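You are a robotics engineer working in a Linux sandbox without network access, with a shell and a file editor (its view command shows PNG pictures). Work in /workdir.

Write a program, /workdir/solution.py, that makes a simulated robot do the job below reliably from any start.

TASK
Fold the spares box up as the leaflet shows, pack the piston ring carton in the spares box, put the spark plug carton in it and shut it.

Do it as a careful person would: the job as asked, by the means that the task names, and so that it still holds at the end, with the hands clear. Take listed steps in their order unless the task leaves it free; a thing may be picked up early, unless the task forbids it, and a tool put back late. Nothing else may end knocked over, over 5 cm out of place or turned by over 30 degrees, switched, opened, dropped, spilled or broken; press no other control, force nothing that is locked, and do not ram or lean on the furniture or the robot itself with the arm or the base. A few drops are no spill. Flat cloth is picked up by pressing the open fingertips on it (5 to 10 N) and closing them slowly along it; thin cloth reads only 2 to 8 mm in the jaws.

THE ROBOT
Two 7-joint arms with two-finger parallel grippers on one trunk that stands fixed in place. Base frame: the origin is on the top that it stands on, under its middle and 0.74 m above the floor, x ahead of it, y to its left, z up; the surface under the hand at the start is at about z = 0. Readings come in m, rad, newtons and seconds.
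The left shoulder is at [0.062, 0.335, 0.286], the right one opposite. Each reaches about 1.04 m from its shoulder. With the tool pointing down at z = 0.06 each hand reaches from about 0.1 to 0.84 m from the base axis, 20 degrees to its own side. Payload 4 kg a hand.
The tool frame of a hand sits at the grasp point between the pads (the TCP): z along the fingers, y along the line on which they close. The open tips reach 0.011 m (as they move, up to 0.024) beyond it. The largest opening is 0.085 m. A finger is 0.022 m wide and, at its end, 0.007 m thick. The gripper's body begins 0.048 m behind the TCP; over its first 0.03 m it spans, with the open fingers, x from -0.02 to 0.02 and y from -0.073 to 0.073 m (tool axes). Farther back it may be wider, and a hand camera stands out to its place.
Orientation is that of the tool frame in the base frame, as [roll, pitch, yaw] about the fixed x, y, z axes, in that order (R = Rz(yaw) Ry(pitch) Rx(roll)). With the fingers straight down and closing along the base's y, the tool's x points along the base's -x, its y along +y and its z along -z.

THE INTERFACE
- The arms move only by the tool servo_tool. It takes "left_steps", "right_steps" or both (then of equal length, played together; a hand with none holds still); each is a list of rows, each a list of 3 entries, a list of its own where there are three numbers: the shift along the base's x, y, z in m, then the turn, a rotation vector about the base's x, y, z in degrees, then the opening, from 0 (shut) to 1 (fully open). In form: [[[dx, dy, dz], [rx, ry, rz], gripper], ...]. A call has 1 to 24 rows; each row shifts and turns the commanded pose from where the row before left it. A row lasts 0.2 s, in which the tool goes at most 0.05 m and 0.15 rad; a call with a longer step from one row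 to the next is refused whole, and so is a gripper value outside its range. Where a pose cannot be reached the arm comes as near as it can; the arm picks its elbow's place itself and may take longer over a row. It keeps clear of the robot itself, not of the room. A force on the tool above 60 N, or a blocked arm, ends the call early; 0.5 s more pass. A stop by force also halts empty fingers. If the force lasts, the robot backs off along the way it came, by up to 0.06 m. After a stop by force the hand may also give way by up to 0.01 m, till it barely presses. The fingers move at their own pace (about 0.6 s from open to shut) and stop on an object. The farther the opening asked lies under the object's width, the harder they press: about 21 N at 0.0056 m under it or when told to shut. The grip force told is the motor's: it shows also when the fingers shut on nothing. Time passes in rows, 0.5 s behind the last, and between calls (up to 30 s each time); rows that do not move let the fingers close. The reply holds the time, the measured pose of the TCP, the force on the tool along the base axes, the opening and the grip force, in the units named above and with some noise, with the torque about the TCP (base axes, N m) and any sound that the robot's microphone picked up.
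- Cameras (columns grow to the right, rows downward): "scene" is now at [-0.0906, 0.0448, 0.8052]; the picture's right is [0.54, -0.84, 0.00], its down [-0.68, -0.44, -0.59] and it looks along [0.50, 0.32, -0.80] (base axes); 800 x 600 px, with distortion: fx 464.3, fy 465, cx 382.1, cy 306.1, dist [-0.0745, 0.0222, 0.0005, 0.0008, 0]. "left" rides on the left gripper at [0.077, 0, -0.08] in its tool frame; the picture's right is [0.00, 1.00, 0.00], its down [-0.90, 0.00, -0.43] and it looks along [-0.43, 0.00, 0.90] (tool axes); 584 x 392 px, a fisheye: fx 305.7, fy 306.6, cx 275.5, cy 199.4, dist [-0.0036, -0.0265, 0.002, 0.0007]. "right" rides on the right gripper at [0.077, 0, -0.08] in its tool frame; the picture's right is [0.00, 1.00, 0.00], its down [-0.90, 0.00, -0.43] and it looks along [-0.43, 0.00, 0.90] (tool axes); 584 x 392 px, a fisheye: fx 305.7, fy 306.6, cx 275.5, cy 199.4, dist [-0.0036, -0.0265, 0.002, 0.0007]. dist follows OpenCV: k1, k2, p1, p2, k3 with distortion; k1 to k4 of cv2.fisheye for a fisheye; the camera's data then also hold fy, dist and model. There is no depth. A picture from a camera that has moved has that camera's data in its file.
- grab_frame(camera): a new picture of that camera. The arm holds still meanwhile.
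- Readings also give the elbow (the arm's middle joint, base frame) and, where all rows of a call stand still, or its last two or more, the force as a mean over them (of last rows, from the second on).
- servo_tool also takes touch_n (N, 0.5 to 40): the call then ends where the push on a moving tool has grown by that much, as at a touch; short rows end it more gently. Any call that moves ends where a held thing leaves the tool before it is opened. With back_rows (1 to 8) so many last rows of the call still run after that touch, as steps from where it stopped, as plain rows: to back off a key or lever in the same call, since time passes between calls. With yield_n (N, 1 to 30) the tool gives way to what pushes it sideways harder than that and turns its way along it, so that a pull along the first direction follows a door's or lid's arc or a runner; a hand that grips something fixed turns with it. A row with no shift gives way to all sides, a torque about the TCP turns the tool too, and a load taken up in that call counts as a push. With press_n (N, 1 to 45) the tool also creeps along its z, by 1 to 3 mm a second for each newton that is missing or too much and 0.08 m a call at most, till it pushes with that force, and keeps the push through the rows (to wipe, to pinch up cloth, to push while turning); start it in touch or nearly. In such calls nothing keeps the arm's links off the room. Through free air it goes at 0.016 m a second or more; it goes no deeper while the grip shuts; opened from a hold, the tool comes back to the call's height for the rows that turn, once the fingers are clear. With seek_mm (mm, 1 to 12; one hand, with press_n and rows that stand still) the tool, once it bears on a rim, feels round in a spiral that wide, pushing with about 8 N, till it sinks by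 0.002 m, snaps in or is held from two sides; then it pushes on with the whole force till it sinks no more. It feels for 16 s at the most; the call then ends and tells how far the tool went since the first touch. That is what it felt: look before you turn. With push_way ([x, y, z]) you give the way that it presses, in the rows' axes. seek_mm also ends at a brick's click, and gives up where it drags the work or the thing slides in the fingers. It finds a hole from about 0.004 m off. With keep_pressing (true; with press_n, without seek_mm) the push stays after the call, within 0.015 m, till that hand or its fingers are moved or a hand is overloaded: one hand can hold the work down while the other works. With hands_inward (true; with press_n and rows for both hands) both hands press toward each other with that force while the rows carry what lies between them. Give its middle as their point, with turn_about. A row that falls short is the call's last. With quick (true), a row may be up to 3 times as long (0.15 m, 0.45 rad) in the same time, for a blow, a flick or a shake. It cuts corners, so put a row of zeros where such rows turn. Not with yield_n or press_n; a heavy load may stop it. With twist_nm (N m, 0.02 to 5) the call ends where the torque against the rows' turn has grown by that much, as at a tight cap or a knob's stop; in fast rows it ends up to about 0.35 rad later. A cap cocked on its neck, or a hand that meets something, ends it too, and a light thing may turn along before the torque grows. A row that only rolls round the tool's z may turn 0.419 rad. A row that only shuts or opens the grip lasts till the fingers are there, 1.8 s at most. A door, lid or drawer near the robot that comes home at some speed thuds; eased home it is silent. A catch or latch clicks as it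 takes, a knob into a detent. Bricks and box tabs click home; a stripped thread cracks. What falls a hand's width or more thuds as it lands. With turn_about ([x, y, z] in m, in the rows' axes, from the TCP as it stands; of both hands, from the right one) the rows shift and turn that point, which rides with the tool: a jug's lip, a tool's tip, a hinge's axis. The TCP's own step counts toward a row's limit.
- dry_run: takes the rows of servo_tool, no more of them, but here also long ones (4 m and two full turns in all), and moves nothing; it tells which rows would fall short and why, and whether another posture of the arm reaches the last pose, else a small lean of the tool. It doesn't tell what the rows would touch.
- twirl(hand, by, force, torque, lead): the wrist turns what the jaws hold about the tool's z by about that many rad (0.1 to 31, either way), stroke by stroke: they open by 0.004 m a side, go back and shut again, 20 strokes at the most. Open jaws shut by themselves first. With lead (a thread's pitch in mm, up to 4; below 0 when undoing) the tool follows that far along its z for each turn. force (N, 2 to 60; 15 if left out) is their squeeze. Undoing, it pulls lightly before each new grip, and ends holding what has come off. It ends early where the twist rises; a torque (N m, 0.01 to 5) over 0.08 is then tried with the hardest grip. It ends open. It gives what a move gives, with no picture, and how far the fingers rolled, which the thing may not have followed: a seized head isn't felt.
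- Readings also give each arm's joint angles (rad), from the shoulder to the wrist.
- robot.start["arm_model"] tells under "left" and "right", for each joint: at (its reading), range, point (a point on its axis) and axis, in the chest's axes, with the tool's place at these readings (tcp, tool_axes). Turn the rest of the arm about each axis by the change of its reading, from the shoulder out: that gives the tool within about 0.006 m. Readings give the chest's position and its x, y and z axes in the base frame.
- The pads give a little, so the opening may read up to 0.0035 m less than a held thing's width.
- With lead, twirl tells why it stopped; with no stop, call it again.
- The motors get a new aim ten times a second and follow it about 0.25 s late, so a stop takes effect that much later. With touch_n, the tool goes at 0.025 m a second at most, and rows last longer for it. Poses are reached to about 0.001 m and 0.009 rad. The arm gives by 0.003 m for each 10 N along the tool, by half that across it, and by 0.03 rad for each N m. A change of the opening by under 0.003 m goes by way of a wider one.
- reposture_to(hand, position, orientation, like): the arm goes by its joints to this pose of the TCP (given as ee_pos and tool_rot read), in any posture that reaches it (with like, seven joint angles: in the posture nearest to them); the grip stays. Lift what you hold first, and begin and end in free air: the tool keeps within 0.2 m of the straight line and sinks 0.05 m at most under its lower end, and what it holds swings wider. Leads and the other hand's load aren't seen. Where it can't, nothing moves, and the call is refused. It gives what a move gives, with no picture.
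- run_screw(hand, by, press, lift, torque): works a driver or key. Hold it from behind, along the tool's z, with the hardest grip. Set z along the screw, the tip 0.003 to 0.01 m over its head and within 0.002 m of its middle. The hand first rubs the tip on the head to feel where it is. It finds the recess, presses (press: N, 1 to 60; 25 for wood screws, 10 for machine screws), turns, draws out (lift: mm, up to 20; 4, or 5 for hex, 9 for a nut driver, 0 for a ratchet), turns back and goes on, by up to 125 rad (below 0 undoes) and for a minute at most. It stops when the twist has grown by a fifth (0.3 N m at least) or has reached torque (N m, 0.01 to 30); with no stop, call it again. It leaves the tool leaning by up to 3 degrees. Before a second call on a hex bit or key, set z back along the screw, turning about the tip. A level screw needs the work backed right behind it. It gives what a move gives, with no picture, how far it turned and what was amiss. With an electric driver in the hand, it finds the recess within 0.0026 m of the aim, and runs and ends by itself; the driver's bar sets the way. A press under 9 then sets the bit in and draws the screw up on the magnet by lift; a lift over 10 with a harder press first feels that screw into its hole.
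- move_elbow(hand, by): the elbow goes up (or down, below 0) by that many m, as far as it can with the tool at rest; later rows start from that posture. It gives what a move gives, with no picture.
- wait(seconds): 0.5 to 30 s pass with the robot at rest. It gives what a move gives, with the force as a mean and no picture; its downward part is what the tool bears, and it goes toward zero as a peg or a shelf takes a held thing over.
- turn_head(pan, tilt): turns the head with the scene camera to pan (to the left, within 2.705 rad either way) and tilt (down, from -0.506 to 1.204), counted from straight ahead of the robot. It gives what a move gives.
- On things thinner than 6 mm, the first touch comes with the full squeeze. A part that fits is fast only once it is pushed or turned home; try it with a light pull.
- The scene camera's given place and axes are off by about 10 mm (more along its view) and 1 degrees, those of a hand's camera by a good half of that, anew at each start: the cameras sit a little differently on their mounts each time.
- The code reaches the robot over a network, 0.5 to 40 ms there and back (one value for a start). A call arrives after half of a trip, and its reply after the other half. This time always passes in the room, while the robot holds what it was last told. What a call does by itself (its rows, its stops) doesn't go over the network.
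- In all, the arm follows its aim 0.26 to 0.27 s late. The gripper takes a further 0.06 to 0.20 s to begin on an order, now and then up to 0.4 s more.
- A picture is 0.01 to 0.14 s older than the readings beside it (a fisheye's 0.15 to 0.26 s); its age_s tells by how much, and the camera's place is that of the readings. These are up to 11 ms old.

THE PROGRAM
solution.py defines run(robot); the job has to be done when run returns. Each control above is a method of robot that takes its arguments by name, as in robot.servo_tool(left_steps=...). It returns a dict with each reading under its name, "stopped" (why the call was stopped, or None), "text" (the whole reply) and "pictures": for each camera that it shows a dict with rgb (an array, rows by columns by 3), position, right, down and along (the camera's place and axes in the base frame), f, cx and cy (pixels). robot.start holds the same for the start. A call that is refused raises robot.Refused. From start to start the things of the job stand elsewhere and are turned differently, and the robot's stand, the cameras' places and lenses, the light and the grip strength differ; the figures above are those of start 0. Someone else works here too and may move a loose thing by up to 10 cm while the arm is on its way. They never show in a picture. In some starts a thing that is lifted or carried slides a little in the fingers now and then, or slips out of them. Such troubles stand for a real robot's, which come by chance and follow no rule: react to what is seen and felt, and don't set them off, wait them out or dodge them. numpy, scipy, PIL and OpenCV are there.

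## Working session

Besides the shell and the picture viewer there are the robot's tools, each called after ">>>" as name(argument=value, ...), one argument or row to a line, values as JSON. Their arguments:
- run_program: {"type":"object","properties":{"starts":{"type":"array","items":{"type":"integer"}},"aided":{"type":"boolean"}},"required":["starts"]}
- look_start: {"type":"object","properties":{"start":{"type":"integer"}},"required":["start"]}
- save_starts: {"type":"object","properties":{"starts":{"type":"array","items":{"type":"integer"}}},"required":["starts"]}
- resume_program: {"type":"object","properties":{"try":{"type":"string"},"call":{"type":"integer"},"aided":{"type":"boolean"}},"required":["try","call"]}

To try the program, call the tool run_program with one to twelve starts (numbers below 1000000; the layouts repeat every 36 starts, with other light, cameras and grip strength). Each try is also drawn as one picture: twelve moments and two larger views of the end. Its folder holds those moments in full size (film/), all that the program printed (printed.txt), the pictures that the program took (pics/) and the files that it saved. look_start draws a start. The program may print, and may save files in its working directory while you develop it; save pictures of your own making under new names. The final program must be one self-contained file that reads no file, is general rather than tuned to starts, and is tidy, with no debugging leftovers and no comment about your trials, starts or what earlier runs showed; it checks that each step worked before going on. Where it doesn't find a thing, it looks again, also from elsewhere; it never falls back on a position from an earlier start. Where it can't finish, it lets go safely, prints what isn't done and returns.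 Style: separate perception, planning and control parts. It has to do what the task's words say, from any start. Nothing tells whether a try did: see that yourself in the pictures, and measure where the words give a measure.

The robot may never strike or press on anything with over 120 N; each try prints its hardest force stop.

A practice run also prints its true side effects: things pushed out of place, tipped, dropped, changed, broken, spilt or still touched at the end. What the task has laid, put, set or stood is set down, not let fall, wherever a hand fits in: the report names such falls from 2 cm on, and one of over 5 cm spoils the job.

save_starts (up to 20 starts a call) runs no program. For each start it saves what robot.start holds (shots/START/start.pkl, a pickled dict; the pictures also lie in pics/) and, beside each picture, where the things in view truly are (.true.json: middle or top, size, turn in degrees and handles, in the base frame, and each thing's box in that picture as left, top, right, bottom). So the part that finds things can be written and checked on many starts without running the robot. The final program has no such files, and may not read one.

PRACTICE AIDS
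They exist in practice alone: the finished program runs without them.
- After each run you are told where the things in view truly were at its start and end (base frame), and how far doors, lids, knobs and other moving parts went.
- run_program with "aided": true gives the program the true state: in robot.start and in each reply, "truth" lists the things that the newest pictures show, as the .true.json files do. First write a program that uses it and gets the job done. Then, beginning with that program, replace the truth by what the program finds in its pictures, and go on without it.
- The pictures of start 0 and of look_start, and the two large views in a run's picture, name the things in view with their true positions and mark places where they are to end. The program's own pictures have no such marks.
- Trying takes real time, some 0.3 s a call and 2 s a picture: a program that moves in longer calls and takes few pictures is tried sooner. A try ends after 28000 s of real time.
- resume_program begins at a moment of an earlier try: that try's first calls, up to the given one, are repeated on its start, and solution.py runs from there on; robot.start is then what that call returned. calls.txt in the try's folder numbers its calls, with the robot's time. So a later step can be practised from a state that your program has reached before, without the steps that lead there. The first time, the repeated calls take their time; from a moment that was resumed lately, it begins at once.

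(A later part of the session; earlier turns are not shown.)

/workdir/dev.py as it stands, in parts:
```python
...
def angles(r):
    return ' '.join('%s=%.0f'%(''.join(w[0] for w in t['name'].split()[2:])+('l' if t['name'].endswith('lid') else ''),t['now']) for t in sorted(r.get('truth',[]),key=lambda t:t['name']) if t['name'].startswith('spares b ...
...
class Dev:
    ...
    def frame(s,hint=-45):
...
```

```bash
cd /workdir; mkdir -p src; cat > src/a_head.py <<'E'
"""Fold the spares box up from its flat blank, pack the two cartons in it and shut it.

Lengths are in metres, angles in degrees.  The box has a frame of its own: u points from the lid
to the front wall, v to the left of u, z up.  The "far" parts lie at +v, the "near" ones at -v.
"""
import re
from collections import namedtuple

import cv2
import numpy as np
from scipy.spatial.transform import Rotation

# ============================================================================= geometry

UP = np.array([0.0, 0.0, 1.0])
LEFT, RIGHT = "left", "right"


class Setback(Exception):
    """A step did not go as planned; it may be tried again after a new look."""


class Unfinished(Exception):
    """The job cannot be brought to its end."""


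def vec(*values):
    return np.array(values, float)


def norm(v):
    return float(np.linalg.norm(v))


def turned(axis, angle):
    return Rotation.from_rotvec(np.radians(angle) * np.asarray(axis, float)).as_matrix()


def rot_x(angle):
    return turned((1, 0, 0), angle)


def rot_y(angle):
    return turned((0, 1, 0), angle)


def rot_z(angle):
    return turned(UP, angle)


def heading(azimuth):
    return vec(np.cos(np.radians(azimuth)), np.sin(np.radians(azimuth)), 0)


def azimuth_of(v):
    return float(np.degrees(np.arctan2(v[1], v[0])))


def wrap(angle, period=360):
    return (angle + period / 2) % period - period / 2


def slope(way, angle):
    """The level direction `way`, raised by `angle`."""
    return way * np.cos(np.radians(angle)) + UP * np.sin(np.radians(angle))


class Frame:
    """A place and heading on the table."""

    def __init__(self, xy, yaw):
        self.origin = vec(xy[0], xy[1], 0)
        self.yaw = float(yaw)
        self.R = rot_z(yaw)

    def world(self, points):
        return self.origin + np.asarray(points, float) @ self.R.T

    def local(self, points):
        return (np.asarray(points, float) - self.origin) @ self.R

    def moved(self, du=0.0, dv=0.0, turn=0.0):
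        return Frame(self.world((du, dv, 0)), self.yaw + turn)

    def near(self, other, distance, angle):
        return norm(self.origin - other.origin) < distance and abs(wrap(self.yaw - other.yaw)) < angle


E
cat > src/b_model.py <<'E'
# ============================================================================= the things of the job

CARD = 0.003                                    # thickness; the creases lie half-way up
FRONT, BACK, SIDE = 0.0715, -0.0716, 0.0865     # where the walls' creases lie
WALL, WALL_TOP, INNER_WALL, LID, FLAP, WING = 0.051, 0.0069, 0.0493, 0.1332, 0.0433, 0.0435
LID_SIDE = 0.082
RIM = 0.054                                     # height of the folded walls

Panel = namedtuple("Panel", "parent crease outward outline")
Carton = namedtuple("Carton", "name size hues berth")


def draw_blank():
    """The die-cut blank: each panel with its parent, a point of its crease and its outline."""
    def panel(parent, crease, outward, outline):
        corners = np.array(outline, float) / 1000
        if cv2.contourArea(corners.astype(np.float32), oriented=True) < 0:
            corners = corners[::-1]
        return Panel(parent, vec(*crease, CARD / 2), heading(outward), corners)

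    def both_sides(half):
        return half + [(u, -v) for u, v in reversed(half)]

    panels = {
        "base": panel(None, (0, 0), 0, both_sides([(-71.6, 86.5), (71.5, 86.5)])),
        "front wall": panel("base", (FRONT, 0), 0, both_sides([(71.5, 88), (122.5, 88)])),
        "wall top": panel("front wall", (0.1225, 0), 0, both_sides([(122.5, 82), (129.4, 82)])),
        "inner wall": panel("wall top", (0.1294, 0), 0, both_sides(
            [(129.4, 82), (178.7, 82), (178.7, 63), (181.5, 63), (181.5, 30), (178.7, 30)])),
        "back wall": panel("base", (BACK, 0), 180, both_sides([(-71.6, 88), (-122.5, 88)])),
        "lid": panel("back wall", (-0.1225, 0), 180, both_sides([(-122.5, 82), (-255.7, 82)])),
        "flap": panel("lid", (-0.2557, 0), 180, both_sides([(-255.7, 77.5), (-299, 66)])),
    }
    for side, s in (("far", 1), ("near", -1)):
        panels[f"{side} side"] = panel(
            "base", (0, s * SIDE), s * 90,
            [(-68.3, s * 86.5), (68.3, s * 86.5), (68.3, s * 137.5), (-68.3, s * 137.5)])
        for end, f in (("front", 1), ("back", -1)):
            ear = [(68.3, 89.2), (129, 89.2), (129, 124), (109.4, 135.5), (68.3, 135.5)]
            panels[f"{side} {end} ear"] = panel(
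                f"{side} side", (f * 0.0683, 0), 90 - 90 * f, [(f * u, s * v) for u, v in ear])
        wing = [(-125, 82), (-132, 94.5), (-146, 108.6), (-174, 125.5), (-231, 125.5), (-248.5, 82)]
        panels[f"{side} wing"] = panel("lid", (0, s * LID_SIDE), s * 90, [(u, s * v) for u, v in wing])
    return panels


PANELS = draw_blank()
RING_CARTON = Carton("piston ring carton", vec(0.070, 0.050, 0.018), (200, 235), (-0.004, 0.027))
PLUG_CARTON = Carton("spark plug carton", vec(0.088, 0.024, 0.022), (40, 68), (-0.004, -0.036))
CARTONS = (RING_CARTON, PLUG_CARTON)


class Box:
    """Where the box lies and how far each of its panels is folded."""

    def __init__(self, frame, angles=None):
        self.frame = frame
        self.angles = dict.fromkeys(PANELS, 0.0) if angles is None else dict(angles)

    def changed(self, frame=None, angles=()):
        return Box(frame or self.frame, {**self.angles, **dict(angles)})

    def placements(self):
        """For each panel the turn and shift that take it from the drawing into the base frame."""
        placed = {}
        for name, panel in PANELS.items():
            if panel.parent is None:
                placed[name] = self.frame.R, self.frame.origin
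                continue
            R, t = placed[panel.parent]
            fold = turned(np.cross(panel.outward, UP), self.angles[name])
            placed[name] = R @ fold, t + R @ (panel.crease - fold @ panel.crease)
        return placed

    def corners(self):
        return np.vstack([np.insert(PANELS[name].outline, 2, CARD, axis=1) @ R.T + t
                          for name, (R, t) in self.placements().items()])

    def height(self):
        return float(self.corners()[:, 2].max())


def footprint(place, length, width):
    return place.world([(a * length / 2, b * width / 2, 0) for a, b in ((1, 1), (-1, 1), (-1, -1), (1, -1))])


E
cat > src/d_control.py <<'E'
# ============================================================================= control

Pose = namedtuple("Pose", "p R opening")        # of a TCP in the base frame; the opening in metres

FULL_OPENING = 0.085
FINGER_WIDTH, FINGER_END = 0.022, 0.007
TOOL_DOWN = np.diag([-1.0, 1.0, -1.0])
SHOULDERS = {LEFT: vec(0.062, 0.335, 0.286), RIGHT: vec(0.062, -0.335, 0.286)}
WRIST_TO_TCP = 0.31


def tip_reach(opening):
    """How far the fingertips stand out beyond the TCP."""
    return float(np.interp(opening / FULL_OPENING, (0.25, 0.5, 0.75, 0.9, 1),
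                           (0.0239, 0.022, 0.018, 0.0142, 0.0108)))


def attitude(camera, toward=0, lean=0):
    """Fingers down, the camera's side at azimuth `camera`, the hand leaning toward an azimuth."""
    return rot_z(toward) @ rot_y(lean) @ rot_z(camera + 180 - toward) @ TOOL_DOWN


def tip_pose(frame, point, R, opening=0.0):
    """The middle between the fingertips at `point`; point and attitude are given in `frame`."""
    R = frame.R @ R
    return Pose(frame.world(point) - R[:, 2] * tip_reach(opening), R, opening)


def tip_corners(R, across=(-FINGER_END, FINGER_END)):
    return np.array([R @ (x, y, 0) for x in (-FINGER_WIDTH / 2, FINGER_WIDTH / 2) for y in across])


def leading(corners, way):
    """The corner, or the middle of the edge, that comes first along `way`."""
    ahead = corners @ way
    weights = np.exp((ahead - ahead.max()) / 0.0015)
    point = weights @ corners / weights.sum()
    return point + way * (ahead.max() - point @ way)


def touch_pose(frame, point, R, way):
    """Shut fingers that meet `point` with whatever corner comes first along `way`."""
    return tip_pose(frame, np.asarray(point) - leading(tip_corners(R), way), R)


def wrist_distance(hand, pose):
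    return norm(pose.p - WRIST_TO_TCP * pose.R[:, 2] - SHOULDERS[hand])


def blend(start, end, share):
    turn = Rotation.from_matrix(end.R @ start.R.T).as_rotvec()
    return Pose(start.p + (end.p - start.p) * share,
                Rotation.from_rotvec(turn * share).as_matrix() @ start.R,
                start.opening + (end.opening - start.opening) * share)


class Arms:
    """Moves the hands along paths of poses and keeps what they last felt and heard."""

    def __init__(self, robot):
        self.robot = robot
        self.reading = robot.start
        self.clicks = 0
        self.aim = {hand: self.measured(hand) for hand in SHOULDERS}

    def measured(self, hand):
        return Pose(np.array(self.reading[f"{hand}_ee_pos"], float),
                    Rotation.from_euler("xyz", self.reading[f"{hand}_tool_rot"]).as_matrix(),
                    min(FULL_OPENING, max(0.0, self.reading[f"{hand}_width"])))

    def tip(self, hand):
        pose = self.measured(hand)
        return pose.p + pose.R[:, 2] * tip_reach(pose.opening)

    def force(self, hand):
        return np.array(self.reading.get(f"{hand}_mean force", self.reading[f"{hand}_force"]), float)

    def wait(self, seconds):
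        self._take(self.robot.wait(seconds=seconds))

    def _take(self, reading):
        self.reading = reading
        for heard in re.findall(r"heard:(.*)", reading["text"]):
            self.clicks += heard.count("click")

    def _rows(self, hand, path, step):
        rows, last = [], self.aim[hand]
        for pose in path:
            turn = Rotation.from_matrix(pose.R @ last.R.T).magnitude()
            count = max(1, int(np.ceil(max(norm(pose.p - last.p) / step, turn / 0.13) - 1e-6)))
            rows += [blend(last, pose, (k + 1) / count) for k in range(count)]
            last = pose
        return rows

    def move(self, hand, path, step=0.04, rest=0, touch=None):
        """Follow `path` at `step` a row, then keep still for `rest` rows.

        With `touch` (N) the move ends at a contact, and tells whether there was one.
        """
        rows = self._rows(hand, path, step) + [path[-1]] * rest
        while rows:
            part, steps, last = rows[:24], [], self.aim[hand]
            for pose in part:
                turn = Rotation.from_matrix(pose.R @ last.R.T).as_rotvec(degrees=True)
                steps.append([(pose.p - last.p).tolist(), turn.tolist(),
                              float(np.clip(pose.opening / FULL_OPENING, 0, 1))])
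                last = pose
            options = {"touch_n": touch} if touch else {}
            self._take(self.robot.servo_tool(**{f"{hand}_steps": steps}, **options))
            text, here = self.reading["text"], self.measured(hand)
            if not self.reading["stopped"] and "short by" not in text:
                self.aim[hand], rows = last, rows[24:]
                continue
            row = re.search(r"stopped in row (\d+)", text)
            done = min(int(row.group(1)), len(part)) if row else len(part)
            self.aim[hand] = here._replace(opening=part[done - 1].opening)
            if "left the tool" in text:
                rows = rows[done:]
            elif touch and "now lies on the row" in text:
                return True
            else:
                raise Setback(f"the {hand} hand was stopped or fell short")
        return False

    def shift(self, hand, by, **options):
        return self.move(hand, [self.aim[hand]._replace(p=self.aim[hand].p + by)], **options)

    def set_opening(self, hand, opening, rest=3):
        self.move(hand, [self.aim[hand]._replace(opening=opening)], rest=rest)

    def _swing(self, hand, start, end):
        """Poses from `start` to `end` that never turn the camera's side through the shoulder."""
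        def split(pose, near):
            axis = np.cross(-UP, pose.R[:, 2])
            lean = axis / (norm(axis) + 1e-12) * np.arctan2(norm(axis), -pose.R[2, 2])
            camera = azimuth_of((Rotation.from_rotvec(-lean).as_matrix() @ pose.R)[:, 0])
            free = azimuth_of(pose.p - WRIST_TO_TCP * pose.R[:, 2] - SHOULDERS[hand]) + near
            return lean, free + wrap(camera - free)

        twist = np.degrees(self.reading[f"{hand}_joint angles"][6])
        lean0, camera0 = split(start, -twist if hand == LEFT else twist)
        lean1, camera1 = split(end, 0)
        return [blend(start, end, k)._replace(
            R=Rotation.from_rotvec(lean0 + (lean1 - lean0) * k).as_matrix()
            @ attitude(camera0 + (camera1 - camera0) * k)) for k in (0.25, 0.5, 0.75, 1)]

    def fly(self, hand, pose, height):
        """Through free air: up till the tips are at `height`, across, and down to `pose`."""
        def raised(q):
            return q._replace(p=vec(*q.p[:2], max(q.p[2], height + tip_reach(q.opening))))

        start = raised(self.aim[hand])
        self.move(hand, [start] + self._swing(hand, start, raised(pose)) + [pose], rest=1)
        self.aim[hand] = pose._replace(p=self.measured(hand).p)

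    def press(self, hand, newtons):
        """From just above the flat card, bear straight down on it."""
        lowest = self.tip(hand)[2] + tip_corners(self.aim[hand].R)[:, 2].min()
        self.shift(hand, UP * (CARD - 0.002 - lowest), step=0.005, rest=2)
        for _ in range(5):
            missing = UP * newtons - self.force(hand)
            if abs(missing[2]) < 0.12 * newtons and norm(missing[:2]) < 0.12 * newtons + 0.5:
                return
            self.shift(hand, -missing / (3000, 3000, 2200), step=0.005, rest=2)
        if self.force(hand)[2] < 0.6 * newtons:
            raise Setback("the box could not be held down")


E
grep -h "now lies on the row" runs/*/log.txt | head -2 | cut -c100-600; grep -rh "left the tool" runs/*/log.txt | head -3 | cut -c1-600; grep -rh "short by" runs/*/log.txt | head -2 | cut -c100-600;  grep -rh "heard" runs/*/log.txt | head -2 | cut -c100-600; cat runs/032_start14/log.txt | cut -c1-150 | head -20
```

```text
dragged t=32.1 l:tip[-31.7  -6.7   3.5] e[ 0.7 -1.9  7.8] F[-1.4 -0.1  0.6] w78 box[-31. -19.   2.] y-12 t0 | bw=0 fw=0 iw=0 lbe=0 lfe=0 ls=1 ll=-0 rbe=1 rfe=0 rs=0 wt=-0 stopped in row 15 (left hand): the held thing left the tool; the commanded pose is now the measured one
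STOPPED pinch t=229.8 r:tip[ 65.7 -20.7  19.6] e[0. 0. 0.] F[ 1.7 -2.5  1.2] w21 box[ 3. -1.  2.] y0 t1 | bw=1 fw=89 iw=70 lbe=86 lfe=90 llw=0 ls=89 ll=-0 rbe=88 rfe=90 rs=90 wt=91 stopped in row 2 (right hand): the held thing left the tool; the commanded pose is now the measured one
stopped in row 3 (right hand): the held thing left the tool; the commanded pose is now the measured one
0 | bw=0 fw=0 iw=0 lbe=0 ll=-0 rbe=0 rfe=0 rlw=0 rs=0 wt=0 right hand out of reach, approached as far as the arm can: row 3 (row 3: joint 6, 7 at its end (1 is at the shoulder); short by 0.006 m and 0.105 rad)
.3] e[ 329.2 -103.2  254.2] F[ 0.4 -0.4  0.3] w0 box[ 0. -0.  2.] y0 t0 | bw=0 fw=0 iw=0 ls=0 ll=-0 rbe=0 rfe=0 rlw=0 rs=0 wt=0 right hand out of reach, approached as far as the arm can: row 3 (row 3: joint 6, 7 at its end (1 is at the shoulder); short by 0.018 m and 0.017 rad)
w=0 fw=90 iw=98 lbe=87 lfe=90 llw=0 ls=90 ll=-0 rbe=88 rfe=90 rs=90 wt=81 heard: click, click
resumed from /workdir/runs/031_start14/state.pkl
z57 t=252.9 r:tip[ 67.2 -18.3  58.4] e[ 1.1 -0.3 -0.1] F[ 0.1 -0.  -0.2] w0 box[1. 0. 2.] y0 t0 | bw=0 fw=90 iw=105 lbe=87 lfe=90 llw=0 ls=90 ll=-0 rb
z55 t=254.1 r:tip[ 67.2 -18.1  56.9] e[ 1.1 -0.1  0.4] F[0.1 0.2 0.4] w0 box[1. 0. 2.] y0 t0 | bw=0 fw=90 iw=103 lbe=87 lfe=90 llw=0 ls=90 ll=-0 rbe=8
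z53 t=255.2 r:tip[ 67.1 -18.2  56.3] e[ 1.  -0.2  1.8] F[-0.2 -0.7  2.2] w0 box[1. 0. 2.] y0 t0 | bw=0 fw=90 iw=100 lbe=87 lfe=90 llw=0 ls=90 ll=-0 rb
z51 t=256.4 r:tip[ 66.9 -18.2  56. ] e[ 0.9 -0.2  3.5] F[-0.1 -1.7  4.1] w0 box[1. 0. 2.] y0 t0 | bw=0 fw=90 iw=98 lbe=87 lfe=90 llw=0 ls=90 ll=-0 rbe
z49 t=257.6 r:tip[ 67.  -18.1  55.9] e[ 1.  -0.1  5.4] F[-0.2 -2.9  7.1] w0 box[1. 0. 2.] y0 t0 | bw=-0 fw=90 iw=98 lbe=87 lfe=90 llw=0 ls=90 ll=-0 rb
z47 t=258.7 r:tip[ 67.  -18.1  55.9] e[ 0.9 -0.2  7.4] F[ 0.3 -2.1  9.4] w0 box[1. 0. 2.] y0 t0 | bw=-0 fw=90 iw=98 lbe=87 lfe=90 llw=0 ls=90 ll=-0 rb
z60 t=260.5 r:tip[ 67.1 -18.7  62.2] e[ 1.  -0.8  0.7] F[-0.2 -0.  -0.1] w0 box[1. 0. 2.] y0 t0 | bw=-0 fw=90 iw=98 lbe=87 lfe=90 llw=0 ls=90 ll=0 rbe
time_s: 260.5
left_ee_pos: [0.4111, 0.3069, 0.1001]
left_tool_rot: [-3.141, 0.207, 2.183]
left_force: [0.5, 0.5, -0.6]
left_mean force: [0.07, -0.2, -0.41]
left_torque: [0.02, 0.0, 0.0]
left_width: 0.0
left_grip_force: 17.9
left_joint angles: [0.492, 0.466, 0.782, 2.253, -0.906, 0.674, -1.204]
left_elbow: [0.2338, 0.2458, 0.6597]
right_ee_pos: [0.5515, 0.1597, 0.0859]
right_tool_rot: [3.14, -0.141, 0.784]
```

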